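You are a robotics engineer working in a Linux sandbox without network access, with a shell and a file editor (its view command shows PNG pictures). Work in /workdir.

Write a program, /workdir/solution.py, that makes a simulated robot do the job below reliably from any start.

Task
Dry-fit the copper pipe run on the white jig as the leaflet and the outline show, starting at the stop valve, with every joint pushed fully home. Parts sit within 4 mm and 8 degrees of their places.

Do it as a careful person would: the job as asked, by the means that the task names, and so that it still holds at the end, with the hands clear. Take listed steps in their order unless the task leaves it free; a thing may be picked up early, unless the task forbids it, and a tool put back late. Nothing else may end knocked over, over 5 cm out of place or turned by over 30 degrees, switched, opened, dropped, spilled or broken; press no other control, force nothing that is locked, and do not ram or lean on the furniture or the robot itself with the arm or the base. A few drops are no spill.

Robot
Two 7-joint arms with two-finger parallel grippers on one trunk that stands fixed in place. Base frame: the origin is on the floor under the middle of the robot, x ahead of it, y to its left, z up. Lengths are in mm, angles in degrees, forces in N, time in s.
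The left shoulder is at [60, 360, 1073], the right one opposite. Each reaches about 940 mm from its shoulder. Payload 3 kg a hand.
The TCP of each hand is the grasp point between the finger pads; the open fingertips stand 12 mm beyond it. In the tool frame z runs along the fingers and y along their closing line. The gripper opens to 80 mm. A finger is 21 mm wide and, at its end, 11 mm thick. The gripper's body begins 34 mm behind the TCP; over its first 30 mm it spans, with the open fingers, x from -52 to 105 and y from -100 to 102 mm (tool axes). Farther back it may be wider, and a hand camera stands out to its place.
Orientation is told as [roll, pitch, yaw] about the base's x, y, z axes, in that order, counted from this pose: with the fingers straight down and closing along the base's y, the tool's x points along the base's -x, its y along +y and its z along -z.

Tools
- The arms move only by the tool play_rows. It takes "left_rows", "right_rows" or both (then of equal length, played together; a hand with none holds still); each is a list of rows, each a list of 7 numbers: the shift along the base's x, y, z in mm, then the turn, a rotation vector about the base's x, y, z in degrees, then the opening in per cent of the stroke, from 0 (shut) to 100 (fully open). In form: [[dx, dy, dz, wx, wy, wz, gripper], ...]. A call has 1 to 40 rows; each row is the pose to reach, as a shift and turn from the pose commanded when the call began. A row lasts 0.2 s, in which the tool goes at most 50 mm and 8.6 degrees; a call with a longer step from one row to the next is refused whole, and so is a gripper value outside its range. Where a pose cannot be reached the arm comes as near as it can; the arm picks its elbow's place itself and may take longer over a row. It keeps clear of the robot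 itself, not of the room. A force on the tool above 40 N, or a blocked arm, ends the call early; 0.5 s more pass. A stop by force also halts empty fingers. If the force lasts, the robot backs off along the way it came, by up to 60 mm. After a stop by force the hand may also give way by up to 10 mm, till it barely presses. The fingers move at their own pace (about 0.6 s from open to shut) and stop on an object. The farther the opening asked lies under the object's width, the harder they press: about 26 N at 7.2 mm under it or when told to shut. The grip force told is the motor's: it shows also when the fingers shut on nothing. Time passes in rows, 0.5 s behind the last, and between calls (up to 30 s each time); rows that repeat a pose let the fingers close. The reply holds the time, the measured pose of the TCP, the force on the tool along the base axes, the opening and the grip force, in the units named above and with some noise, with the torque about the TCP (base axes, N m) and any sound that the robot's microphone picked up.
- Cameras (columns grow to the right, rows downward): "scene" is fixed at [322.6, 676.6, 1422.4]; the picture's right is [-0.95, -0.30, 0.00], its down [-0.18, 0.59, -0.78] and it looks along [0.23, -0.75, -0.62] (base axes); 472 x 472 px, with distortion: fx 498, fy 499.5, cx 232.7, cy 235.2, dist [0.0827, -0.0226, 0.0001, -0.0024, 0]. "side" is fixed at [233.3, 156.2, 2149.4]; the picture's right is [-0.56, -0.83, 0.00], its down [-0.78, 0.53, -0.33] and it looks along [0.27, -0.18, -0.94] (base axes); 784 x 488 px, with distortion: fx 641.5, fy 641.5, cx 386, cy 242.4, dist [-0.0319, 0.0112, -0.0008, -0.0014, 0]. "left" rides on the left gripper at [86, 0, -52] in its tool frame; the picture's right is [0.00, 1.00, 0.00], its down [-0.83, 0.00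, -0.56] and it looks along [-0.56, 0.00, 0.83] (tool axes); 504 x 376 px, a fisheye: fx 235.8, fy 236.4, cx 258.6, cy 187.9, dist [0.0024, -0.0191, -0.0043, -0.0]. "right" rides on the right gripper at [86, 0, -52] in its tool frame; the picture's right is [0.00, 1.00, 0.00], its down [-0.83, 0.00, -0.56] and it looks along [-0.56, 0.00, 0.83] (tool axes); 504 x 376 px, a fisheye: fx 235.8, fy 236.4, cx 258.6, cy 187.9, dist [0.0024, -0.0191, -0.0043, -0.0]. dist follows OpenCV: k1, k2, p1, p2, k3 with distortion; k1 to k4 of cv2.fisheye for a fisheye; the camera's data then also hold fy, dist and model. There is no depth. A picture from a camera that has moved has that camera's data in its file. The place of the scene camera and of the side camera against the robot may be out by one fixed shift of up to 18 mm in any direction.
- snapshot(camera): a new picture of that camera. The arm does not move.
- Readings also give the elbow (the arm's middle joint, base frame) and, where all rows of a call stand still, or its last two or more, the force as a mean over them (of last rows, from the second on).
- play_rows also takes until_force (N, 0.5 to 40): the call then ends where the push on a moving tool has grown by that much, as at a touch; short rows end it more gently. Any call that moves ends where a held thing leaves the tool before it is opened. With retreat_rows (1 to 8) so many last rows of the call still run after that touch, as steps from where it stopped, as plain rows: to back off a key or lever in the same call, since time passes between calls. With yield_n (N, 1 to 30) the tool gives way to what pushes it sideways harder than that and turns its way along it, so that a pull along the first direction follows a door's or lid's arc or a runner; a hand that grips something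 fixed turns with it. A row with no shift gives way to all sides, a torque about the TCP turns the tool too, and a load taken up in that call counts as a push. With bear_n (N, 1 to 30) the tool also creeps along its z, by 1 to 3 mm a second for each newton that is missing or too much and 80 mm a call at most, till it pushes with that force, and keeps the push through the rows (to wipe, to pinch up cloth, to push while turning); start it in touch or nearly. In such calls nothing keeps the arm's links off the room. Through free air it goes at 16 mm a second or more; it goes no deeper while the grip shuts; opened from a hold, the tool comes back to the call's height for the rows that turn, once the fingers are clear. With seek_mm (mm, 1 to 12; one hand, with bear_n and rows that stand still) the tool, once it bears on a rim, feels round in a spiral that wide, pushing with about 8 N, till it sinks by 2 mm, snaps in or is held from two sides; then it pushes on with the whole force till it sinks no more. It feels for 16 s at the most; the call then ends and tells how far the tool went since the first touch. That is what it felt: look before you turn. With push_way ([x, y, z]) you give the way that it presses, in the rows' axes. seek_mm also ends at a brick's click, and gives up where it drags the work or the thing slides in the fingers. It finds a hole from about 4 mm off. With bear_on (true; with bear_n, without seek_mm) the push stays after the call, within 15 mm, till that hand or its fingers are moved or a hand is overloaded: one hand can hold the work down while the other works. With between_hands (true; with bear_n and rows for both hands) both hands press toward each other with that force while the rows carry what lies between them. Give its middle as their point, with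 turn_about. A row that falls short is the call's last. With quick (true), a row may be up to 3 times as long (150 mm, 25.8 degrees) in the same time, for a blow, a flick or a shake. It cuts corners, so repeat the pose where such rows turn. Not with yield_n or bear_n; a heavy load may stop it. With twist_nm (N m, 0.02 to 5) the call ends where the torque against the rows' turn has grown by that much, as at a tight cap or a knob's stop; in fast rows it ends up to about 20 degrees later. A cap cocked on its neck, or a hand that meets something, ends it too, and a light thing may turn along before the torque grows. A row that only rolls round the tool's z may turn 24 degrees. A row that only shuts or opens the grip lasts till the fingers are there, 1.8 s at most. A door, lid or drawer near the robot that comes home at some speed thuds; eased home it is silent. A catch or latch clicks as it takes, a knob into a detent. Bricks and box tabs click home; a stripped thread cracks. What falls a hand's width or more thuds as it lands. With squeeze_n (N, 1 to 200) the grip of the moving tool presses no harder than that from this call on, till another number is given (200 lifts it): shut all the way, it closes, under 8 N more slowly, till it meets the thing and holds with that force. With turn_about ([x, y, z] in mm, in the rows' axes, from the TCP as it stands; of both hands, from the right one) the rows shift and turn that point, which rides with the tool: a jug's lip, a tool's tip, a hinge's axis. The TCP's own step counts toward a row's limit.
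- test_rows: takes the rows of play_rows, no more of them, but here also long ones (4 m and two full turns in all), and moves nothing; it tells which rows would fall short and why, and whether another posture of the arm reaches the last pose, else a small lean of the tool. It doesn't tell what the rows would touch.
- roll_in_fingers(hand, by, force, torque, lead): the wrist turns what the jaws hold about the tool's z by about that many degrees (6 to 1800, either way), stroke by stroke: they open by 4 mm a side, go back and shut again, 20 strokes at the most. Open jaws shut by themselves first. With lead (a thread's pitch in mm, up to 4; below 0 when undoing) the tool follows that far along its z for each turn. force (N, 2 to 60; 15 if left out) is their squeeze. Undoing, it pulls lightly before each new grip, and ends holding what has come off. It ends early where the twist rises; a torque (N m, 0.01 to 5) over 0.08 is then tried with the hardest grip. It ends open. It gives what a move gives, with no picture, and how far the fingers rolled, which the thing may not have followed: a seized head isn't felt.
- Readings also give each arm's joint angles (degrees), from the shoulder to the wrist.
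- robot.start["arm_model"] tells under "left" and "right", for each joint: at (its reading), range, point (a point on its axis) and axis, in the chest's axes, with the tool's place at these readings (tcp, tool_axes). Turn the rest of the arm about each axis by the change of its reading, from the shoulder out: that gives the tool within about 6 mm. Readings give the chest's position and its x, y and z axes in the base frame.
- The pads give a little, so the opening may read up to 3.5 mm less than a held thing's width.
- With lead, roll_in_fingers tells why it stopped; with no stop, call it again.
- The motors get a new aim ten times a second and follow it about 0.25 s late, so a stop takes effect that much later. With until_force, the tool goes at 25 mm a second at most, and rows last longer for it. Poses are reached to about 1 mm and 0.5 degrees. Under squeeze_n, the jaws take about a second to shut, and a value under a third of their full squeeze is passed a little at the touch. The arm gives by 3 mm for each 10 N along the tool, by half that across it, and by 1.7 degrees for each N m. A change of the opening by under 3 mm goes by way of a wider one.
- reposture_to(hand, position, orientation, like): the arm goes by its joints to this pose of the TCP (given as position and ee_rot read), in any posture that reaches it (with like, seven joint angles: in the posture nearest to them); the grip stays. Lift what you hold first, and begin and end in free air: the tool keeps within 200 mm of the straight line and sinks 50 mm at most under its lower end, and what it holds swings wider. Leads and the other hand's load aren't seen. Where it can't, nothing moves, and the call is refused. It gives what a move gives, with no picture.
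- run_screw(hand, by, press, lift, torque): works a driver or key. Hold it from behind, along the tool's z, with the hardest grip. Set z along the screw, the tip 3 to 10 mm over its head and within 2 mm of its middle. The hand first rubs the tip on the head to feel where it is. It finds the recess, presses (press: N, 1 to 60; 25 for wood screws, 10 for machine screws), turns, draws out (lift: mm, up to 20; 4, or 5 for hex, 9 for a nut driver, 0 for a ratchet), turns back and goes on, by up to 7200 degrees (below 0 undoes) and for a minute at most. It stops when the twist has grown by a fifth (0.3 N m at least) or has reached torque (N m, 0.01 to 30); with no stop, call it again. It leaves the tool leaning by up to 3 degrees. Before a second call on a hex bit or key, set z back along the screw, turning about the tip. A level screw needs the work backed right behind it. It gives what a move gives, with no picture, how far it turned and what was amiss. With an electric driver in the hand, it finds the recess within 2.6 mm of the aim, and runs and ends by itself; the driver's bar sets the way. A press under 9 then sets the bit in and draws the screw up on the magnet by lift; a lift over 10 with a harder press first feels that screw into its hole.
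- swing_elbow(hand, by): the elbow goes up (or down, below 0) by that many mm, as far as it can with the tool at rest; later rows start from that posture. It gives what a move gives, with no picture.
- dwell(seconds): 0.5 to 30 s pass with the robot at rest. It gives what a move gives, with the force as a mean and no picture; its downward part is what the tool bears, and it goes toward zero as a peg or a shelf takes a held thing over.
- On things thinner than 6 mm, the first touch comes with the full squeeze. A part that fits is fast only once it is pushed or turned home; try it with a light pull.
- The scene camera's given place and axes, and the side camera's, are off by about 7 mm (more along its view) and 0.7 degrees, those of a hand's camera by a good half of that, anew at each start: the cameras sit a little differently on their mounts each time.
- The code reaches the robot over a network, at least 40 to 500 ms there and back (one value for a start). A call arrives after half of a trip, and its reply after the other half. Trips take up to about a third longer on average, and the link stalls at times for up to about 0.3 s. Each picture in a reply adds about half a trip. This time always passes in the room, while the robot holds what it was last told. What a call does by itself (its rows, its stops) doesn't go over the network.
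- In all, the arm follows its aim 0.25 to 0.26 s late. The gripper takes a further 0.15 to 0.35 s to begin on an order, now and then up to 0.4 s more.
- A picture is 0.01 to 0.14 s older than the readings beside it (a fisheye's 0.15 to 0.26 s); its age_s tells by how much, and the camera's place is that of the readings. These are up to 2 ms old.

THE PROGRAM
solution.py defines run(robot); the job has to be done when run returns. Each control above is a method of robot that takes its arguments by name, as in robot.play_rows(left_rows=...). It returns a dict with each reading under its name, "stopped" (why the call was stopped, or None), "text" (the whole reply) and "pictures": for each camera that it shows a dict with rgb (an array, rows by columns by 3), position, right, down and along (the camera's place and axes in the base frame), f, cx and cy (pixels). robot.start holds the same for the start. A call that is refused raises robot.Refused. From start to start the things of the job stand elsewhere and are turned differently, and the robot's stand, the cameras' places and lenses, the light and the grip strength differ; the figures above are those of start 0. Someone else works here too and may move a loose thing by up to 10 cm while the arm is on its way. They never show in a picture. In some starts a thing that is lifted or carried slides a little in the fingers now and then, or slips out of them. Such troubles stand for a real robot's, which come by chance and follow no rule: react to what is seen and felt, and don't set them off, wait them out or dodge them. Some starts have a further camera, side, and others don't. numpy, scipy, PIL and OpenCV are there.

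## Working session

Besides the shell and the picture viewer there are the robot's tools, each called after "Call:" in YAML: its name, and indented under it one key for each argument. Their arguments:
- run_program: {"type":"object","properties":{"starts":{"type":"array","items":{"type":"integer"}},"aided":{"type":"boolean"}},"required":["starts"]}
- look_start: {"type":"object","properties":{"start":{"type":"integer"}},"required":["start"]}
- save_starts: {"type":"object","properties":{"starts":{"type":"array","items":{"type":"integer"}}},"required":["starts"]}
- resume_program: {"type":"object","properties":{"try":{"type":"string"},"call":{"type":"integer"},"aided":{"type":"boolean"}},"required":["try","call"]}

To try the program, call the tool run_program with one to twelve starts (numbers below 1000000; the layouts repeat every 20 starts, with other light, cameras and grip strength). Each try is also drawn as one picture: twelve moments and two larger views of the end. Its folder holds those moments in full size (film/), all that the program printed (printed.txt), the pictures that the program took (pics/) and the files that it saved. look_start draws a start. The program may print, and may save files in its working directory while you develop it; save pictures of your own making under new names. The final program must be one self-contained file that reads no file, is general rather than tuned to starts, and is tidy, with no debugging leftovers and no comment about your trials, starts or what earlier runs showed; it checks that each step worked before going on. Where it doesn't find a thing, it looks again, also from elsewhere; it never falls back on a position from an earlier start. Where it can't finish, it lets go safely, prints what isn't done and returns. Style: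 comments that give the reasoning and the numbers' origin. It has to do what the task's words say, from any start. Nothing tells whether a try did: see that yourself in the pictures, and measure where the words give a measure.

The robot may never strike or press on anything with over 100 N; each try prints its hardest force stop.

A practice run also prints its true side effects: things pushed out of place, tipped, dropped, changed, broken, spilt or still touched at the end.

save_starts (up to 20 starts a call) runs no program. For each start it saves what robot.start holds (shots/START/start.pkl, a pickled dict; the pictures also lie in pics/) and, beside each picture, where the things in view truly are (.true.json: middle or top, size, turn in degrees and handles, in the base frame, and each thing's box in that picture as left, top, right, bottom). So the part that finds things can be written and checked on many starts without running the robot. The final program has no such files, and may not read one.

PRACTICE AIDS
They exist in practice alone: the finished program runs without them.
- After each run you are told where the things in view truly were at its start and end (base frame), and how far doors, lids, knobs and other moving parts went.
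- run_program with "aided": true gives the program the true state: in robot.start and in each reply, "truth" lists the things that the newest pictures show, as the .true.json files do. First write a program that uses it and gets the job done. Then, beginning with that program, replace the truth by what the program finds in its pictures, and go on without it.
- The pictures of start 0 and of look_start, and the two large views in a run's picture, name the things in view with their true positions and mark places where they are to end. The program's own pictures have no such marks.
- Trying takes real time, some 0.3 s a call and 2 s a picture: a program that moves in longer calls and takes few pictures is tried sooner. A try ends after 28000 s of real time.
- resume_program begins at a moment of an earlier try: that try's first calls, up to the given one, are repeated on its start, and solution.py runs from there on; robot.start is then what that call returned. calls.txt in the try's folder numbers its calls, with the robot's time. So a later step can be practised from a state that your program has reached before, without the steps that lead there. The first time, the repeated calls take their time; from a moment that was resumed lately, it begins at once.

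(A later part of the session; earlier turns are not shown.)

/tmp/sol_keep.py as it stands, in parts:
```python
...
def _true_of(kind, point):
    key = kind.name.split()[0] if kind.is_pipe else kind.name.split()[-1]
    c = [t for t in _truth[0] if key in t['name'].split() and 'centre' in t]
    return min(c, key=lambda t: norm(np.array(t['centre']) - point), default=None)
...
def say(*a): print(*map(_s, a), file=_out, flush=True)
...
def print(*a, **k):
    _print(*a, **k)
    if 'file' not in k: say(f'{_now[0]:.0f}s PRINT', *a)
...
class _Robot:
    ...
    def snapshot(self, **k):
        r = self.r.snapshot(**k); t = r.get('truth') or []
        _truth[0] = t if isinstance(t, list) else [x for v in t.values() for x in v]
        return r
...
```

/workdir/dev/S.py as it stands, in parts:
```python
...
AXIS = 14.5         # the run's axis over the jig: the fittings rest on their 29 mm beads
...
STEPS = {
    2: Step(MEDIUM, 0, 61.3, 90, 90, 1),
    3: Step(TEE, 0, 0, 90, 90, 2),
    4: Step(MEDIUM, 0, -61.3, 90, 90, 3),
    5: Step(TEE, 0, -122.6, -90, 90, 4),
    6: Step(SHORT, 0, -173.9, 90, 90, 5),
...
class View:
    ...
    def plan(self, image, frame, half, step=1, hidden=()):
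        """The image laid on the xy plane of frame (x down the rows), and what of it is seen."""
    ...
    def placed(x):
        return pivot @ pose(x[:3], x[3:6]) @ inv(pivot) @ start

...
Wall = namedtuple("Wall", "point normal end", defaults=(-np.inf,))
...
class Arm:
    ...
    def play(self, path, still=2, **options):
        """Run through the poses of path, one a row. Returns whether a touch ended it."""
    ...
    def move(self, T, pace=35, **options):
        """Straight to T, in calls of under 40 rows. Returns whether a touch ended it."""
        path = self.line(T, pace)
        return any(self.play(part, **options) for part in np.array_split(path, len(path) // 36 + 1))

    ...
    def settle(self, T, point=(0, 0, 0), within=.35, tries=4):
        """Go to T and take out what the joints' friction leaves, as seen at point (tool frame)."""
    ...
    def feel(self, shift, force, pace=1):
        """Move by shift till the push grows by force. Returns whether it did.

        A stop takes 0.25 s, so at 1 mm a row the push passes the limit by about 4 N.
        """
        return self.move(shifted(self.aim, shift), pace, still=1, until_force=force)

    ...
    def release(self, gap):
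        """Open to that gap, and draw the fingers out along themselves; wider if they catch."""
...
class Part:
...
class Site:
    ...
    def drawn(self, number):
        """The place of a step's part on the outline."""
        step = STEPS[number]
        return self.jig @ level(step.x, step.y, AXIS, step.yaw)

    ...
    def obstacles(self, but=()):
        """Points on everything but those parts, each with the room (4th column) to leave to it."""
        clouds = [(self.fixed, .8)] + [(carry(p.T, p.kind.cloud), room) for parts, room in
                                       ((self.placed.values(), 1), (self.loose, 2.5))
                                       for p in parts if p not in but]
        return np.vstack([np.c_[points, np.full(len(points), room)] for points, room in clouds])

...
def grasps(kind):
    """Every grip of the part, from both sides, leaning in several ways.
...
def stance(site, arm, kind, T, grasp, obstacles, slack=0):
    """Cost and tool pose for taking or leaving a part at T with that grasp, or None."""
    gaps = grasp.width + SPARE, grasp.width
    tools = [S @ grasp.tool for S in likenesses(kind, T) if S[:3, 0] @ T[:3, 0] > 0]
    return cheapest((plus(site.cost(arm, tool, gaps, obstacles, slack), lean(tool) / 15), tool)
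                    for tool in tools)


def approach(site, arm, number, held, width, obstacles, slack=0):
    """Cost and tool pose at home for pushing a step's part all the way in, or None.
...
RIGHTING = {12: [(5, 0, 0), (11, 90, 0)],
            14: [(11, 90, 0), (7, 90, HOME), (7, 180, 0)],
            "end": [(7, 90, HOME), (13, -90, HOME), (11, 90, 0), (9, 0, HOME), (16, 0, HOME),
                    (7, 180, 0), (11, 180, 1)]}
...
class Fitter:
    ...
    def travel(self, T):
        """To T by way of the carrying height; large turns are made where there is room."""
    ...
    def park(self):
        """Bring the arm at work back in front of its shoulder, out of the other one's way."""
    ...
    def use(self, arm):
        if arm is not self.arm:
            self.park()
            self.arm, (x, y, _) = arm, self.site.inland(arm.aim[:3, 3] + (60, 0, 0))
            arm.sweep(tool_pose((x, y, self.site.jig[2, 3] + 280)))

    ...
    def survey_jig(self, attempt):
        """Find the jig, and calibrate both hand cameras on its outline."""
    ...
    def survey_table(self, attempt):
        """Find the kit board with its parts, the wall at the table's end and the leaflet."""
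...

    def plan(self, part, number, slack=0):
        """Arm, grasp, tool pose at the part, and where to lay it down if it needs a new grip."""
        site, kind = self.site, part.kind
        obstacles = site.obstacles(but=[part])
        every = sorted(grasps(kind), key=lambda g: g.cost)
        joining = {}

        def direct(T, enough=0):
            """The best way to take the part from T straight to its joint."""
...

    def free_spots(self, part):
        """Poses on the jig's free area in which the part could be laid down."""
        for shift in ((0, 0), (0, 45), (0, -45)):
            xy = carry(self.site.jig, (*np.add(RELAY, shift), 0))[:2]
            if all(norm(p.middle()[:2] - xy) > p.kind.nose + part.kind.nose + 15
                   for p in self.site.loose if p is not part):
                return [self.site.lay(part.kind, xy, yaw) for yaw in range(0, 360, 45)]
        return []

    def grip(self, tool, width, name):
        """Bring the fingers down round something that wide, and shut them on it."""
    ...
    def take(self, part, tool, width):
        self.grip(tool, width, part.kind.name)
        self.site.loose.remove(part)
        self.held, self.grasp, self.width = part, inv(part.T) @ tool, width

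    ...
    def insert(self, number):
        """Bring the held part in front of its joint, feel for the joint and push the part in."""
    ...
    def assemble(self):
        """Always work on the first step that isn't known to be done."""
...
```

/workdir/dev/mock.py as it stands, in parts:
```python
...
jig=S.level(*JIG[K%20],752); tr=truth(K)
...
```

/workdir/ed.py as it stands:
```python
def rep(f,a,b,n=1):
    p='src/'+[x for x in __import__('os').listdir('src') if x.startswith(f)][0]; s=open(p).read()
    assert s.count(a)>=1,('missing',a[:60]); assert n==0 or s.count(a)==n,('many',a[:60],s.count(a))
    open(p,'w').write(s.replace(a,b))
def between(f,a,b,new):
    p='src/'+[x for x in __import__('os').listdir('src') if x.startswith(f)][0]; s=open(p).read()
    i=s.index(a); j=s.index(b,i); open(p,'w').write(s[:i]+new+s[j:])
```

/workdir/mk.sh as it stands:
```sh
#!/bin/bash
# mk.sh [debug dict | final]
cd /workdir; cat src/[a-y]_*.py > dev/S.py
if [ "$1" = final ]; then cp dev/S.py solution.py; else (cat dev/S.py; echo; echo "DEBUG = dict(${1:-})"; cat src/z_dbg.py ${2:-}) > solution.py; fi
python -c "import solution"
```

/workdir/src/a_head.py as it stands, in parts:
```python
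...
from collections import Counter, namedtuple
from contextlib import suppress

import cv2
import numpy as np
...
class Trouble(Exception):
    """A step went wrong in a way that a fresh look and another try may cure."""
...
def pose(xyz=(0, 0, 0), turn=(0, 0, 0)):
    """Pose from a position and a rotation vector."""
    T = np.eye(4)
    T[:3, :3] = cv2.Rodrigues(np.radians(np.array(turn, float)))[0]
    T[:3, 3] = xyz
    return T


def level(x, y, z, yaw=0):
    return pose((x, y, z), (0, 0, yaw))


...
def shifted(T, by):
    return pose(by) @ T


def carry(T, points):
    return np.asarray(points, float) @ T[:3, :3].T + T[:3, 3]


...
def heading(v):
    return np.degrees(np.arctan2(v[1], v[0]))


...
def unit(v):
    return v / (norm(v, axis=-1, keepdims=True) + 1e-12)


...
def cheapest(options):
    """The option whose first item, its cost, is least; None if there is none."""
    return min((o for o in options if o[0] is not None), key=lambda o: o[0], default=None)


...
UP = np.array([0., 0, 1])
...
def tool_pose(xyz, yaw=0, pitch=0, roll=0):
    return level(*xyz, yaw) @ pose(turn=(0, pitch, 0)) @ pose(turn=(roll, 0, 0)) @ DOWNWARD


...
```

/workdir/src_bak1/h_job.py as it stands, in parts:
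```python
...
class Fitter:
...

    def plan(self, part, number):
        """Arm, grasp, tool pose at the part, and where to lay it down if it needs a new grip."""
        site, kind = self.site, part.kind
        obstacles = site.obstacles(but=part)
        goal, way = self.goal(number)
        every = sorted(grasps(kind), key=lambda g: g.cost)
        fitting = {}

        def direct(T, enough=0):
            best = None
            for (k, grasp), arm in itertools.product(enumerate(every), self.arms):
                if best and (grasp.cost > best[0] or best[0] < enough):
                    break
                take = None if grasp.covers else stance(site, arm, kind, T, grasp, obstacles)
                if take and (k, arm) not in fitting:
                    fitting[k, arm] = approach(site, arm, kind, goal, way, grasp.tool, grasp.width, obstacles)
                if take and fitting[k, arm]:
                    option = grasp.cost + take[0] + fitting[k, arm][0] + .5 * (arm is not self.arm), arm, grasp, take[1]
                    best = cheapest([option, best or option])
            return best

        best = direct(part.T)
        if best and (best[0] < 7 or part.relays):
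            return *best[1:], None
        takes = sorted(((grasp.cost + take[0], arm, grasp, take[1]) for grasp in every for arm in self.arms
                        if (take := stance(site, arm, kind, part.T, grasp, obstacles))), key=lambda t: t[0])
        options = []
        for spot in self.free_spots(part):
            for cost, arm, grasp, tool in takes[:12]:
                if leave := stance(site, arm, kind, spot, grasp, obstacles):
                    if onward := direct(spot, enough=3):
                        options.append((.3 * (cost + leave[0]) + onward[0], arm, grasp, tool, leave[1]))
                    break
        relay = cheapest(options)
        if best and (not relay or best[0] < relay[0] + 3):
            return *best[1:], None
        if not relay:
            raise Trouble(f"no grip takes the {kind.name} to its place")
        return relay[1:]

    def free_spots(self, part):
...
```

Call:
resume_program:
  try: "031_start13"
  call: 1555
  aided: true

```text
start 13: the program ran to its end; ended at 2915 s after 298 calls; force stops 1, the hardest at 40 N; side effects: none; picture: runs/033_start13/film.png
truly, at the start (base frame, mm): medium copper pipe middle [628.0, -456.0, 765.0], turned -92.0 degrees; beaded copper tee middle [520.0, -335.0, 769.0], turned -92.0 degrees; medium copper pipe middle [632.0, -306.0, 765.0], turned -92.0 degrees; beaded copper tee middle [428.0, -351.0, 769.0], turned 24.0 degrees; short copper pipe middle [623.0, -606.0, 765.0], turned -92.0 degrees; beaded copper elbow middle [517.0, -434.0, 769.0], turned -92.0 degrees; long copper pipe middle [625.0, -556.0, 765.0], turned -92.0 degrees; copper stop end middle [513.0, -518.0, 769.0], turned -92.0 degrees; short copper pipe middle [631.0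, -356.0, 765.0], turned -92.0 degrees; beaded copper elbow middle [429.0, -434.0, 770.0], turned 91.0 degrees; long copper pipe middle [629.0, -406.0, 765.0], turned -92.0 degrees; copper stop end middle [512.0, -584.0, 769.0], turned -92.0 degrees; short copper pipe middle [626.0, -506.0, 765.0], turned -92.0 degrees; brass tap adaptor middle [439.0, -516.0, 768.0], turned -92.0 degrees; thread cap middle [431.0, -582.0, 767.0], turned -92.0 degrees; copper kit board middle [540.0, -453.0, 750.0], turned -92.0 degrees
truly, at the end (base frame, mm): medium copper pipe middle [563.0, 72.0, 766.0], turned 1.0 degrees; beaded copper tee middle [555.0, 10.0, 767.0], turned 92.0 degrees; medium copper pipe middle [563.0, -69.0, 766.0], turned -3.0 degrees; beaded copper tee middle [593.0, -79.0, 773.0], turned -86.0 degrees; short copper pipe middle [514.0, -214.0, 767.0], turned -89.0 degrees; beaded copper elbow middle [556.0, -204.0, 767.0], turned 94.0 degrees; long copper pipe middle [540.0, -550.0, 765.0], turned -91.0 degrees; copper stop end middle [441.0, 11.0, 766.0], turned 89.0 degrees; short copper pipe middle [561.0, -157.0, 766.0], turned -175.0 degrees; beaded copper elbow middle [688.0, -85.0, 766.0], turned 121.0 degrees; long copper pipe middle [493.0, 10.0, 766.0], turned 89.0 degrees; copper stop end middle [512.0, -585.0, 769.0], turned -93.0 degrees; short copper pipe middle [640.0, -112.0, 765.0], turned -87.0 degrees; brass tap adaptor middle [468.0, -215.0, 766.0], turned 90.0 degrees; thread cap middle [425.0, -216.0, 761.0], turned -89.0 degrees; pipe run leaflet middle [839.0, -278.0, 873.0], turned -94.0 degrees
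    2:(1,-0;1) 3:(2,-1;2) 4:(1,-19;-3) 5:(22,33;4) 6:(-1,6;5) 7:(3,1;4) 8:(2,-1;-1) 9:(1,0;-1) 10:(27,-0;3) 11:(33,17;31) 12:(-172,50;-1) 13:(-224,0;-1) 14:(3,0;1) 15:(-3,-1;0) 16:(-29,-2;1)
13 -90 yaw 180 depth 7 side 0 | -5.5:-0 -4.7:-0 -4.7:-0 -4.7:-0 -3.5:0 -3.5:-0 -2.4:0 -1.6:-0 -1.6:-0 -1.6:0 -0.5:-0 0.3:-0 0.4:-0 0.3:-0 1.3:-0 1.3:-0 2.2:-0 2.8:-0 2.7:0 2.8:-0 2.8:0 3.7:0 5.0:-0 5.0:-0 5.8:-0 7.0:-0
    5:(22,33;4) 7:(3,1;4) 10:(27,-0;3) 11:(33,17;31) 12:(-172,50;-1) 13:(-224,0;-1)
11 90 yaw 0 depth 7 side 0 | -8.4:0 -7.0:-0 -6.0:-0 -6.0:-0 -6.0:0 -5.0:0 -3.9:-0 -3.9:0 -2.9:-0 -1.9:-0 -1.9:0 -1.9:-0 -0.6:0 0.2:0
    5:(22,33;4) 7:(3,1;4) 10:(27,-0;3) 11:(33,17;31) 12:(-172,50;-1) 13:(-224,0;-1)
13 -90 yaw 0 depth 7 side 0 | -5.2:-0 -5.2:-0 -5.2:-0 -4.1:-0 -3.2:-0 -3.1:-0 -2.0:-0 -2.2:-0 -0.9:-0 -0.3:-0 -0.3:-0 0.8:-0 0.8:0 1.9:-0 2.7:-0 2.8:-0 2.8:-0 2.8:-0 2.8:-0 3.7:-0 4.6:-0 4.6:-0 5.8:-0 6.8:-0
    5:(22,33;4) 7:(3,1;4) 10:(27,-0;3) 11:(33,17;31) 12:(-172,50;-1) 13:(-224,0;-1)
11 90 yaw 90 depth 7 side 0 | -7.1:-0 -7.1:0 -5.9:-1 -5.0:0 -4.9:-0 -3.7:0 -3.7:0 -2.7:0 -2.4:-0 -1.5:-0 -1.5:-0 -1.5:0 -0.2:-0
    5:(22,33;4) 7:(3,1;4) 10:(27,-0;3) 11:(33,17;31) 12:(-172,50;-1) 13:(-224,0;-1)
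13 -90 yaw 180 depth 7 side 0 | -5.3:0 -5.3:0 -4.3:1 -3.4:0 -3.4:0 -2.3:0 -2.3:0 -2.3:0 -1.1:0 -1.1:0 -0.3:1 -0.0:0 0.7:0 1.6:0 1.6:-0 2.7:0 2.9:0 3.8:0 2.9:0 3.9:0 5.0:1 5.0:0 5.0:0 5.0:0 6.1:0
    5:(22,33;4) 7:(3,1;4) 10:(27,-0;3) 11:(33,17;31) 12:(-172,50;-1) 13:(-224,0;-1)
11 90 yaw 0 depth 7 side 10 | -4.9:0 -5.1:0 -4.2:-0 -4.0:0 -2.9:-0 -2.8:0 -2.0:0 -2.0:0 -1.8:0 -0.7:0 -0.7:0 -0.7:-0 0.3:-0
    5:(22,33;4) 7:(3,1;4) 10:(27,-0;3) 11:(33,17;31) 12:(-172,50;-1) 13:(-224,0;-1)
13 -90 yaw 0 depth 7 side 0 | -4.9:-0 -4.8:-0 -4.8:-0 -3.6:0 -3.6:-0 -2.8:-0 -1.7:-0 -1.8:-0 -1.8:-0 -0.9:-0 -0.4:-0 -0.0:-0 -0.1:-0 0.8:-0 0.8:-0 0.8:-0 1.9:-0 3.0:-1 3.0:-0 3.0:-0 4.3:-0 5.3:-0 5.3:-0 6.4:0
    5:(22,33;4) 7:(3,1;4) 10:(27,-0;3) 11:(33,17;31) 12:(-172,50;-1) 13:(-224,0;-1)
11 90 yaw 90 depth -2.5 side 10 | -6.7:0 -5.9:1 -5.7:0 -4.7:0 -4.8:0 -4.8:0 -4.8:0 -3.4:0 -2.5:0 -1.4:0 -1.5:-0 -0.3:0 -0.3:0 -0.4:0 0.7:0
    5:(22,33;4) 7:(3,1;4) 10:(27,-0;3) 11:(33,17;31) 12:(-172,50;-1) 13:(-224,0;-1)
```

```bash
cd /workdir && cat > dev/x3.py <<'EOF'

def _true(self, ns, show=True):
    self.robot.snapshot(camera='scene'); out = []
    for n in ns:
        k = STEPS[n].kind; m = carry(level(562, 11, 752) @ level(STEPS[n].x, STEPS[n].y, AXIS, STEPS[n].yaw), k.middle); t = _true_of(k, m)
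        out.append(f"{n}:({t['centre'][0] - m[0]:.1f},{t['centre'][1] - m[1]:.1f};{(t['yaw'] + 45) % 90 - 45:.0f})" if t else f'{n}:?')
    if show: say('      ', *out)
def _slow(self, n, toward, past, yaw, depth, side=0, pitch=0, roll=0, fmax=9, back=12, watch=()):
    site, arm = self.site, self.arm; way = (site.jig @ level(0, 0, 0, toward))[:3, 0]
    touch = tool_pose(site.drawn(n)[:3, 3] - way * (back + 10.5) + side * np.cross(UP, way), heading(way) + yaw, pitch, roll) @ pose((0, 0, depth - 12))
    start = shifted(touch, -way * 10); arm.opening = 0
    say('TEST', n, toward, 'yaw', yaw, 'depth', depth, 'side', side, 'pitch', pitch, 'roll', roll)
    self.travel(start @ pose((0, 0, -45))); arm.settle(start @ pose((0, 0, -30)), within=.6, tries=2)
    if arm.feel(start[:3, 2] * 30, 7, pace=3): say('blocked'); arm.release(0); return
    arm.play([arm.aim], still=3); rest = arm.force; out = []; last = -99
    for _ in range(40):
        arm.play([shifted(arm.aim, .7 * way)], still=3); p = (arm.tool - touch)[:3, 3] @ way; f = arm.force - rest; s = f @ np.cross(UP, way)
        out.append(f'{p:.1f}:{-f @ way:.1f}' + (f'/z{f[2]:.0f}' if abs(f[2]) > 1.5 else '') + (f'/s{s:.0f}' if abs(s) > 1.5 else ''))
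        if watch and p > -6.5 and p > last + .6: last = p; say('    at', out[-1]); _true(self, watch)
        if p > past - .2 or -f @ way > fmax: break
    say('   ', *out[-11:])
    arm.move(shifted(arm.aim, -way * 4), still=0); arm.release(0)
    _true(self, (3, 5, 7, 10, 11, 12, 13, 14, 15, 16))
def _run(self):
    self.survey_jig(0); self.survey_table(0); RIGHTING.clear(); self.assemble()
    _true(self, STEPS); self.use(self.arms[0]); say('JIG', self.site.jig)
    for yaw, depth, side in ((0, 7, 10), (90, 7, 10), (0, -2.5, 10)):
        _slow(self, 13, -90, 6, 180, 7, back=12.5)
        _slow(self, 11, 90, 1, yaw, depth, side, watch=(11, 12, 13))
    _slow(self, 13, -90, 6, 180, -2.5, back=12.5)
    _slow(self, 11, 90, 8, 0, 7, 10, watch=(11, 12, 13))
    _slow(self, 13, -90, 1, 180, 7, back=12.5, watch=(11, 12, 13))
    for a in ((0, 7, 0), (0, 7, 6), (0, 7, 12), (0, 3, 12), (0, -2.5, 12), (90, 7, 0), (90, 7, 10), (90, 3, 10), (90, -2.5, 10), (0, 7, 0, 10, 0), (0, 7, 0, 0, 8), (0, 7, 0, 0, -8), (0, 7, 0, 20, 0), (0, -2.5, 0, 20, 0)):
        _slow(self, 7, 90, 8, *a)
    for yaw, depth, side in ((180, 7, -10), (90, -2.5, -10)):
        _slow(self, 16, 0, 6, 0, 7, back=9)
        _slow(self, 7, 180, 1, yaw, depth, side, watch=(5, 7, 14, 15, 16))
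    self.park()
Fitter.run = _run
EOF
./mk.sh "" dev/x3.py
```

```text
(no output)
```

Call:
run_program:
  starts: [3]
  aided: true

```text
start 3: the program ran to its end; ended at 3970 s after 2167 calls; force stops 0; side effects: none; picture: runs/034_start3/film.png
truly, at the start (base frame, mm): medium copper pipe middle [632.0, -449.0, 765.0], turned -85.0 degrees; beaded copper tee middle [511.0, -371.0, 769.0], turned 170.0 degrees; medium copper pipe middle [619.0, -300.0, 765.0], turned -85.0 degrees; beaded copper tee middle [429.0, -348.0, 769.0], turned -85.0 degrees; short copper pipe middle [645.0, -599.0, 765.0], turned -85.0 degrees; beaded copper elbow middle [520.0, -440.0, 769.0], turned -85.0 degrees; long copper pipe middle [641.0, -549.0, 765.0], turned -85.0 degrees; copper stop end middle [526.0, -525.0, 769.0], turned -85.0 degrees; short copper pipe middle [624.0, -350.0, 765.0], turned -85.0 degrees; beaded copper elbow middle [438.0, -447.0, 769.0], turned -85.0 degrees; long copper pipe middle [628.0, -399.0, 765.0], turned -85.0 degrees; copper stop end middle [532.0, -590.0, 769.0], turned -85.0 degrees; short copper pipe middle [637.0, -499.0, 765.0], turned -85.0 degrees; brass tap adaptor middle [453.0, -531.0, 768.0], turned -85.0 degrees; thread cap middle [452.0, -597.0, 767.0], turned -85.0 degrees; copper kit board middle [545.0, -457.0, 750.0], turned -85.0 degrees
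truly, at the end (base frame, mm): medium copper pipe middle [562.0, -50.0, 766.0], turned -2.0 degrees; beaded copper tee middle [570.0, -112.0, 767.0], turned -91.0 degrees; medium copper pipe middle [562.0, 72.0, 766.0], turned 1.0 degrees; beaded copper tee middle [554.0, 11.0, 767.0], turned 90.0 degrees; short copper pipe middle [645.0, -599.0, 765.0], turned -85.0 degrees; beaded copper elbow middle [553.0, -206.0, 766.0], turned 91.0 degrees; long copper pipe middle [641.0, -549.0, 765.0], turned -85.0 degrees; copper stop end middle [441.0, 10.0, 766.0], turned 91.0 degrees; short copper pipe middle [561.0, -163.0, 767.0], turned -178.0 degrees; beaded copper elbow middle [466.0, -95.0, 766.0], turned 90.0 degrees; long copper pipe middle [492.0, 11.0, 766.0], turned 90.0 degrees; copper stop end middle [532.0, -590.0, 769.0], turned -85.0 degrees; short copper pipe middle [612.0, -112.0, 766.0], turned -91.0 degrees; brass tap adaptor middle [453.0, -531.0, 768.0], turned -85.0 degrees; thread cap middle [452.0, -597.0, 767.0], turned -85.0 degrees; copper kit board middle [545.0, -457.0, 750.0], turned -85.0 degrees
Step 6: the right arm didn't get there: stopped in row 3 (right hand): the held thing left the tool; the commanded pose is now the measured one.
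Step 11: no grip takes the elbow to its place.
Step 11: no grip takes the elbow to its place.
Step 11: no grip takes the elbow to its place.
Step 11: no grip takes the elbow to its place.
Step 11: no grip takes the elbow to its place.
Step 11: no grip takes the elbow to its place.
Step 11: no grip takes the elbow to its place.
Step 11: no grip takes the elbow to its place.
Step 11: no grip takes the elbow to its place.
Step 11: no grip takes the elbow to its place.
Trouble('no grip takes the elbow to its place') [('assemble', 2001), ('do_step', 1992), ('fit_part', 1965)]
time: 3970.0
left_position: [390.2, 559.7, 1031.5]
left_ee_rot: [0.0, -0.1, 0.0]
left_force: [1.2, -0.1, 0.1]
left_ft_torque: [-0.01, 0.01, 0.0]
left_width: 80.1
left_finger_force: 0.1
left_joint angles: [-34.1, -25.8, 2.8, 151.1, 1.6, 54.6, -32.5]
left_elbow: [11.1, 325.6, 1394.1]
right_position: [
```

```bash
cd /workdir && grep -nE "survey_table|seen 10|seen 5|elbow|plan|PRINT" runs/034_start3/trace.txt | cut -c1-210 | awk 'NR==1 || NR>22' | head -30
```

```text
4:244s survey_table [5] [0.0 -694.0 -12.0] [-0.0, 1.0, 0.0] -inf [169.2 -0.0 -12.0] [-0.94, -0.03, 0.34] -495.90 [-15.2 -470.3 2.0 0.0 0.0 4.8] [155.6 168.6]
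143:1408s plan [4] 11 0 right [0.5 29.0 3.4 8.0 0.0 90.0] at [443.0 -103.3 769.2 0.5 -6.4 170.8] relay [442.6 -101.8 769.3 8.0 0.0 180.0]
147:1500s measure [2] elbow [474.3 -103.5 760.1 16.7 -19.6 83.5] 0.47 # 246 true [0.6 -0.3 0.2] 83.00 24
148:1500s plan [3] 11 0 right [29.9 0.7 4.9 -8.0 10.0 0.0] at [478.0 -77.2 774.7 8.0 -10.0 86.4] relay [470.9 -72.4 770.9 -8.0 10.0 90.0]
151:1545s PRINT Step 11: no grip takes the elbow to its place.
153:   seen 10 0.85 gap -1.31 [-2.5 -0.7 0.0 0.0 0.0 -0.8] # 249 true [-1.9 -0.2 0.0] 0.00
155:1572s measure [2] elbow [472.8 -104.2 759.8 18.2 -19.3 88.3] 0.54 # 258 true [0.8 0.1 0.4] 89.00 24
156:1572s plan [3] 11 0 right [29.9 0.7 4.9 -8.0 10.0 0.0] at [474.4 -77.6 774.3 9.4 -9.8 91.5] relay [470.9 -72.4 770.9 -8.0 10.0 90.0]
160:1619s measure [2] elbow [473.8 -105.8 760.0 16.9 -19.7 91.3] 0.55 # 266 true [0.2 0.2 0.3] 91.00 24
161:1619s plan [3] 11 0 right [29.9 0.7 4.9 -8.0 10.0 0.0] at [473.9 -79.3 774.7 8.1 -10.1 94.2] relay [470.9 -72.4 770.9 -8.0 10.0 90.0]
165:1667s measure [2] elbow [471.8 -103.6 762.1 8.6 -9.5 88.0] 0.48 # 274 true [1.0 0.4 1.0] 89.00 11
166:1667s plan [4] 11 0 right [29.9 0.7 4.9 -8.0 10.0 0.0] at [472.8 -75.0 771.9 0.5 0.3 89.5] relay [470.9 -72.4 770.9 -8.0 10.0 90.0]
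170:1720s measure [1] elbow [475.0 -107.3 760.4 16.2 -18.8 96.1] 0.52 # 282 true [0.6 0.4 0.2] 95.00 24
171:1720s plan [3] 11 0 right [29.9 0.7 4.9 -8.0 10.0 0.0] at [472.9 -80.7 774.6 7.5 -9.2 98.9] relay [470.9 -72.4 770.9 -8.0 10.0 90.0]
174:1761s PRINT Step 11: no grip takes the elbow to its place.
176:   seen 10 0.88 gap -1.18 [-2.5 -0.7 0.0 -0.0 0.0 -0.8] # 285 true [-1.9 -0.2 0.0] 0.00
178:1789s measure [2] elbow [471.4 -105.3 762.3 8.3 -9.5 88.4] 0.51 # 294 true [1.5 0.2 0.8] 89.00 11
179:1789s plan [4] 11 0 right [29.9 0.7 4.9 -8.0 10.0 0.0] at [472.3 -76.7 772.1 0.2 0.4 89.9] relay [470.9 -72.4 770.9 -8.0 10.0 90.0]
183:1840s measure [2] elbow [472.5 -103.3 762.0 8.7 -9.5 91.0] 0.46 # 302 true [0.8 0.5 1.1] 92.00 11
184:1840s plan [5] 11 0 right [29.9 0.7 4.9 -8.0 10.0 0.0] at [472.1 -74.6 771.8 0.6 0.3 92.5] relay [470.9 -72.4 770.9 -8.0 10.0 90.0]
188:1892s measure [1] elbow [473.8 -104.2 762.2 8.1 -9.7 96.1] 0.51 # 310 true [1.3 0.3 0.9] 97.00 11
189:1892s plan [4] 11 0 right [29.9 0.7 4.9 -8.0 10.0 0.0] at [470.7 -75.7 772.1 -0.0 0.2 97.5] relay [470.9 -72.4 770.9 -8.0 10.0 90.0]
193:1944s measure [2] elbow [472.4 -103.1 762.3 8.4 -9.5 89.9] 0.50 # 318 true [0.8 0.2 0.8] 91.00 11
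194:1944s plan [4] 11 0 right [29.9 0.7 4.9 -8.0 10.0 0.0] at [472.4 -74.5 772.1 0.3 0.4 91.4] relay [470.9 -72.4 770.9 -8.0 10.0 90.0]
197:1984s PRINT Step 11: no grip takes the elbow to its place.
199:   seen 10 0.88 gap -1.53 [-2.9 -0.6 0.0 -0.0 0.0 -0.9] # 321 true [-1.9 -0.2 0.0] 0.00
201:2012s measure [2] elbow [474.0 -105.1 760.1 17.4 -19.3 90.6] 0.53 # 330 true [0.9 0.3 0.2] 91.00 24
202:2012s plan [3] 11 0 right [29.9 0.7 4.9 -8.0 10.0 0.0] at [474.5 -78.5 774.6 8.6 -9.7 93.7] relay [470.9 -72.4 770.9 -8.0 10.0 90.0]
206:2058s measure [2] elbow [471.0 -105.5 761.8 9.2 -9.0 91.2] 0.48 # 338 true [1.3 0.8 1.3] 92.00 11
207:2058s plan [5] 11 0 left [0.7 29.9 4.9 8.0 10.0 90.0] at [442.3 -106.9 771.3 -1.0 0.8 -178.9] relay [450.0 -122.9 770.9 8.0 10.0 -135.0]
```

```bash
cd /workdir && grep -hE "measure .* elbow" runs/0[23]*/trace.txt | awk '{print $NF}' | sort -n | uniq -c | tr '\n' ' '; echo; grep -hE -A1 "measure .* elbow .* (2[0-9]|1[0-9])$" runs/02[79]*/trace.txt runs/031*/trace.txt | grep -v "^--" | cut -c1-170; cat > dev/p4.py <<'EOF'
import sys; A=sys.argv[1:]; sys.argv=['x',A[0]]; sys.path.insert(0,'dev')
from mock import *
site=world; site.loose=[]; site.walls=[wall,S.Wall(S.carry(jig,(float(A[1]),0,-12)),S.unit(np.array([-.94,-.03,.34])),jig[1,3]-496)]
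N=int(A[2]) if len(A)>2 else 11
for n,st in S.STEPS.items():
    if n<N: site.placed[n]=S.Part(st.kind,site.drawn(n))
ob=site.obstacles(); k=S.ELBOW
def tipped(yaw,t):
    T=S.level(0,0,0,yaw)@S.pose(turn=np.array([1,-1,0])*t*.707); T[:3,3]=S.carry(jig,(*S.RELAY,{0:14.5,11:10.6,24:8.2}[t])); return T
fm=lambda T:np.r_[T[:3,3],S.Rotation.from_matrix((T@S.DOWNWARD)[:3,:3]).as_euler('xyz',degrees=True)].round().astype(int).tolist()
for g in S.grasps(k):
  for arm in f.arms:
    for slack in (0,1):
      a=S.approach(site,arm,N,g.tool,g.width,ob,slack)
      if a:
        print(arm.side[0],fm(g.tool),g.width,'slack',slack,round(a[0]+g.cost,1),[sum(bool(S.stance(site,arm,k,tipped(y,t),g,ob,slack)) for y in range(0,360,45)) for t in (0,11,24)]); break
EOF
python dev/p4.py 3 169 > /tmp/a1; wc -l /tmp/a1; grep -v "0, 0\]$" /tmp/a1 | sort -k12,12n | head -50
```

```text
     31 0       1 10      24 11      25 24       2 26       4 27       2 31       1 32       1 169 
1262s measure [1] elbow [574.3 43.3 759.9 17.7 -18.2 82.0] 0.55 # 406 true [0.3 0.6 0.6] 81.00 24
1262s plan [2] 11 0 left [29.9 0.7 4.9 8.0 -10.0 180.0] at [578.9 69.8 773.8 -9.0 8.7 -95.0]
1441s measure [1] elbow [652.2 46.0 763.1 7.8 -8.2 88.7] 0.49 # 619 true [-0.2 0.8 0.3] 89.00 11
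1441s plan [1] 7 0 right [0.5 29.0 3.4 8.0 0.0 90.0] at [623.9 46.1 770.4 -0.3 -7.7 179.9]
2050s measure [1] elbow [621.2 44.6 762.7 7.7 -9.4 0.0] 0.54 # 730 true [-0.1 0.2 0.6] 0.00 11
2050s plan [1] 11 0 left [31.2 0.9 6.0 -8.0 20.0 0.0] at [651.0 44.7 773.9 -0.3 10.4 2.7]
1303s measure [1] elbow [471.8 -100.6 762.6 6.3 -7.1 -145.1] 0.49 # 438 true [0.3 0.3 1.2] -145.00 11
1303s plan [1] 11 0 right [9.1 10.7 6.3 -8.0 -10.0 -45.0] at [470.8 -113.5 771.2 1.6 -10.4 168.5]
943s measure [2] elbow [653.5 -348.6 762.8 20.1 -18.7 -144.2] 0.57 # 487 true [-0.3 0.2 0.2] -145.00 27
943s plan [1] 7 0 right [0.7 29.0 5.0 8.0 0.0 90.0] at [671.7 -367.0 776.8 -11.9 -19.0 -47.5]
1281s measure [1] elbow [585.6 -397.3 764.0 13.9 -18.3 89.2] 0.53 # 195 true [0.3 0.1 0.0] 89.00 26
1281s plan [2] 11 0 right [29.0 0.7 5.0 -8.0 0.0 0.0] at [586.4 -371.3 777.8 5.9 -18.3 89.2]
772s measure [2] elbow [653.5 -348.6 762.4 20.7 -19.7 -144.0] 0.56 # 123 true [-0.4 0.1 0.4] -145.00 27
772s plan [2] 7 0 right [0.9 29.0 6.4 8.0 0.0 90.0] at [671.9 -366.0 778.1 -12.9 -19.4 -46.7]
849s measure [1] elbow [654.6 -348.1 762.7 21.1 -15.5 -149.0] 0.59 # 135 true [-0.2 -0.4 0.6] -150.00 27
849s plan [2] 7 0 right [0.5 29.0 3.4 8.0 0.0 90.0] at [670.6 -368.6 775.9 -8.5 -20.3 -53.2]
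1381s measure [1] elbow [416.3 -388.2 763.1 16.8 -17.0 112.8] 0.52 # 228 true [0.0 0.2 -0.4] 112.00 24
1381s plan [3] 11 0 right [29.0 0.5 3.4 -8.0 0.0 0.0] at [406.4 -363.3 774.8 8.8 -17.0 112.8]
1438s measure [1] elbow [435.7 -438.0 766.4 3.3 -11.3 91.8] 0.57 # 245 true [0.9 0.4 1.2] 92.00 10
1438s plan [3] 11 0 right [29.0 0.7 5.0 -8.0 0.0 0.0] at [434.4 -410.6 777.0 -4.7 -11.3 91.8]
1159s measure [2] elbow [530.9 -388.7 762.7 17.2 -16.4 3.3] 0.53 # 229 true [-0.5 0.4 0.0] 3.00 24
1159s plan [1] 11 1 right [0.7 30.7 4.7 8.0 20.0 90.0] at [526.2 -361.0 775.9 -8.4 2.7 92.5]
1233s measure [1] elbow [649.8 -4.0 759.7 18.6 -17.2 87.0] 0.53 # 246 true [-0.5 0.6 0.8] 86.00 24
1233s plan [1] 11 1 right [0.7 30.7 4.7 8.0 20.0 90.0] at [622.1 -6.1 773.4 -9.2 1.3 176.6]
26 /tmp/a1
l [1, 31, 5, -8, -20, -90] 29 slack 1 5.0 [6, 7, 7]
l [1, 31, 5, 8, 20, 90] 29 slack 1 3.5 [7, 7, 7]
r [1, 27, 5, -8, 20, -90] 29 slack 1 4.6 [6, 6, 0]
r [1, 31, 5, -8, -20, -90] 29 slack 1 5.7 [6, 7, 7]
r [1, 31, 5, 8, 20, 90] 29 slack 1 4.2 [7, 6, 6]
```

```bash
cd /workdir && cat > /tmp/e7.py <<'EOF'
import sys; sys.path.insert(0,'/workdir')
from ed import *
between('h_',"    def plan(self, part, number, slack=0):","    def free_spots(self, part):",'''    def plan(self, part, number):
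        """Arm, grasp, tool pose at the part, and where to lay it down if it needs a new grip."""
        site, kind = self.site, part.kind
        obstacles = site.obstacles(but=[part])
        every = sorted(grasps(kind), key=lambda g: g.cost)

        @cache
        def joining(k, arm, slack):
            tool, width, _, covers = every[k]
            return not covers and approach(site, arm, number, tool, width, obstacles, slack)

        def direct(T, slack, enough=0):
            """The best way to take the part from T straight to its joint."""
            best = None
            for (k, grasp), arm in itertools.product(enumerate(every), self.arms):
                if best and (grasp.cost > best[0] or best[0] < enough):
                    break
                if join := joining(k, arm, min(slack, 1)):
                    cost = grasp.cost + join[0] + .5 * (arm is not self.arm)
                    if not best or cost < best[0]:
                        if take := stance(site, arm, kind, T, grasp, obstacles, slack):
                            best = cheapest([best or [None], (cost + take[0], arm, grasp, take[1], None)])
            return best

        def by_relay(slack):
            """The best way to lay the part down so that it can go straight on from there."""
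            takes = [(grasp.cost + take[0], arm, grasp, take[1]) for grasp in every for arm in self.arms
                     if (take := stance(site, arm, kind, part.T, grasp, obstacles, slack))]
            options = []
            for spot in self.free_spots(part):
                if part.relays and spot[:3, 0] @ part.T[:3, 0] > .8:
                    continue    # turned as it is now, it was no good
                for cost, arm, grasp, tool in sorted(takes, key=lambda t: t[0])[:12]:
                    if leave := stance(site, arm, kind, spot, grasp, obstacles, slack):
                        if onward := direct(spot, slack, enough=3):
                            options.append((.3 * (cost + leave[0]) + onward[0] + 3, arm, grasp, tool, leave[1]))
                        break
            return cheapest(options)

        # In a tight spot the margins may shrink by up to 2 mm, as the fingers go down by feel.
        # That is better than laying a part down twice: an elbow tips over its beads each time.
        for slack in (0, 1, 2) if part.relays else ():
            if best := direct(part.T, slack):
                return best[1:]
        for slack in (0, 1, 2):
            best = direct(part.T, slack)
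            if not best or best[0] > 7:
                best = cheapest(filter(None, (best, by_relay(slack))))
            if best:
                return best[1:]
        raise Trouble(f"no grip takes the {kind.name} to its place")

''')
rep('a_',"from contextlib import suppress\n","from contextlib import suppress\nfrom functools import cache\n")
EOF
python /tmp/e7.py; python --version; ./mk.sh "" dev/x3.py; grep -h survey_table runs/0[23]*/trace.txt | awk '{print $11}' | sort -n | tr '\n' ' '; export OMP_NUM_THREADS=1; for k in 3 8 16 19 18 1; do echo "$k 163"; done | xargs -P2 -L1 sh -c 'python dev/p4.py $0 $1 | grep -v " 0\]$" | sed "s/^/$0 /"'
```

```text
Python 3.13.15
0.0 0.0 0.0 0.0 0.0 0.0 [164.9 [169.2 [169.9 [169.9 [170.1 [173.9 [181.8 [186.0 [189.5 [198.7 [199.7 [202.0 [204.5 [204.7 [208.3 [210.1 [214.4 [215.0 8 r [1, 31, 5, 8, 20, 90] 29 slack 1 3.5 [8, 6, 6]
8 r [1, 31, 5, -8, -20, -90] 29 slack 1 5.0 [6, 7, 7]
16 r [1, 31, 5, 8, 20, 90] 29 slack 1 4.6 [7, 7, 6]
16 l [1, 31, 5, 8, 20, 90] 29 slack 1 4.2 [7, 6, 7]
16 r [1, 31, 5, -8, -20, -90] 29 slack 1 6.1 [7, 7, 7]
16 l [1, 31, 5, -8, -20, -90] 29 slack 1 5.6 [7, 7, 6]
3 r [1, 31, 5, 8, 20, 90] 29 slack 1 4.2 [7, 6, 6]
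3 l [1, 31, 5, 8, 20, 90] 29 slack 1 3.5 [7, 7, 7]
3 r [1, 31, 5, -8, -20, -90] 29 slack 1 5.7 [6, 7, 7]
3 l [1, 31, 5, -8, -20, -90] 29 slack 1 5.0 [6, 7, 7]
19 l [1, 31, 5, 8, 20, 90] 29 slack 1 3.3 [7, 6, 7]
19 l [1, 31, 5, -8, -20, -90] 29 slack 1 4.6 [7, 6, 6]
18 r [1, 31, 5, 8, 20, 90] 29 slack 1 3.1 [7, 7, 7]
18 l [1, 31, 5, 8, 20, 90] 29 slack 1 5.7 [6, 7, 7]
18 r [1, 31, 5, -8, -20, -90] 29 slack 1 4.6 [6, 6, 7]
18 l [1, 31, 5, -8, -20, -90] 29 slack 1 7.2 [4, 7, 6]
1 r [1, 31, 5, 8, 20, 90] 29 slack 1 3.1 [8, 6, 6]
1 l [1, 31, 5, 8, 20, 90] 29 slack 1 3.2 [6, 7, 7]
1 r [1, 31, 5, -8, -20, -90] 29 slack 1 4.6 [7, 7, 7]
1 l [1, 31, 5, -8, -20, -90] 29 slack 1 4.6 [7, 7, 6]
```

```bash
cd /workdir; ls; ls runs | tail -8; cat dev/x3.py; wc -l src/*.py
```

```text
dev
ed.py
mk.sh
pics
pr.sh
runs
shots
solution.py
src
src_bak1
src_bak2
src_bak3
src_bak4
start0
trace.txt
truth_tab.py
v
030_start5
031_start11
031_start13
031_start16
031_start9
032_start11
033_start13
034_start3

def _true(self, ns, show=True):
    self.robot.snapshot(camera='scene'); out = []
    for n in ns:
        k = STEPS[n].kind; m = carry(level(562, 11, 752) @ level(STEPS[n].x, STEPS[n].y, AXIS, STEPS[n].yaw), k.middle); t = _true_of(k, m)
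        out.append(f"{n}:({t['centre'][0] - m[0]:.1f},{t['centre'][1] - m[1]:.1f};{(t['yaw'] + 45) % 90 - 45:.0f})" if t else f'{n}:?')
    if show: say('      ', *out)
def _slow(self, n, toward, past, yaw, depth, side=0, pitch=0, roll=0, fmax=9, back=12, watch=()):
    site, arm = self.site, self.arm; way = (site.jig @ level(0, 0, 0, toward))[:3, 0]
    touch = tool_pose(site.drawn(n)[:3, 3] - way * (back + 10.5) + side * np.cross(UP, way), heading(way) + yaw, pitch, roll) @ pose((0, 0, depth - 12))
    start = shifted(touch, -way * 10); arm.opening = 0
    say('TEST', n, toward, 'yaw', yaw, 'depth', depth, 'side', side, 'pitch', pitch, 'roll', roll)
    self.travel(start @ pose((0, 0, -45))); arm.settle(start @ pose((0, 0, -30)), within=.6, tries=2)
    if arm.feel(start[:3, 2] * 30, 7, pace=3): say('blocked'); arm.release(0); return
    arm.play([arm.aim], still=3); rest = arm.force; out = []; last = -99
    for _ in range(40):
        arm.play([shifted(arm.aim, .7 * way)], still=3); p = (arm.tool - touch)[:3, 3] @ way; f = arm.force - rest; s = f @ np.cross(UP, way)
        out.append(f'{p:.1f}:{-f @ way:.1f}' + (f'/z{f[2]:.0f}' if abs(f[2]) > 1.5 else '') + (f'/s{s:.0f}' if abs(s) > 1.5 else ''))
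        if watch and p > -6.5 and p > last + .6: last = p; say('    at', out[-1]); _true(self, watch)
        if p > past - .2 or -f @ way > fmax: break
    say('   ', *out[-11:])
    arm.move(shifted(arm.aim, -way * 4), still=0); arm.release(0)
    _true(self, (3, 5, 7, 10, 11, 12, 13, 14, 15, 16))
def _run(self):
    self.survey_jig(0); self.survey_table(0); RIGHTING.clear(); self.assemble()
    _true(self, STEPS); self.use(self.arms[0]); say('JIG', self.site.jig)
    for yaw, depth, side in ((0, 7, 10), (90, 7, 10), (0, -2.5, 10)):
        _slow(self, 13, -90, 6, 180, 7, back=12.5)
        _slow(self, 11, 90, 1, yaw, depth, side, watch=(11, 12, 13))
    _slow(self, 13, -90, 6, 180, -2.5, back=12.5)
    _slow(self, 11, 90, 8, 0, 7, 10, watch=(11, 12, 13))
    _slow(self, 13, -90, 1, 180, 7, back=12.5, watch=(11, 12, 13))
    for a in ((0, 7, 0), (0, 7, 6), (0, 7, 12), (0, 3, 12), (0, -2.5, 12), (90, 7, 0), (90, 7, 10), (90, 3, 10), (90, -2.5, 10), (0, 7, 0, 10, 0), (0, 7, 0, 0, 8), (0, 7, 0, 0, -8), (0, 7, 0, 20, 0), (0, -2.5, 0, 20, 0)):
        _slow(self, 7, 90, 8, *a)
    for yaw, depth, side in ((180, 7, -10), (90, -2.5, -10)):
        _slow(self, 16, 0, 6, 0, 7, back=9)
        _slow(self, 7, 180, 1, yaw, depth, side, watch=(5, 7, 14, 15, 16))
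    self.park()
Fitter.run = _run
   115 src/a_head.py
   133 src/b_parts.py
   301 src/c_see.py
   181 src/d_jig.py
   238 src/e_arm.py
   211 src/f_site.py
    75 src/g_plan.py
   808 src/h_job.py
    96 src/z_dbg.py
  2158 total
```

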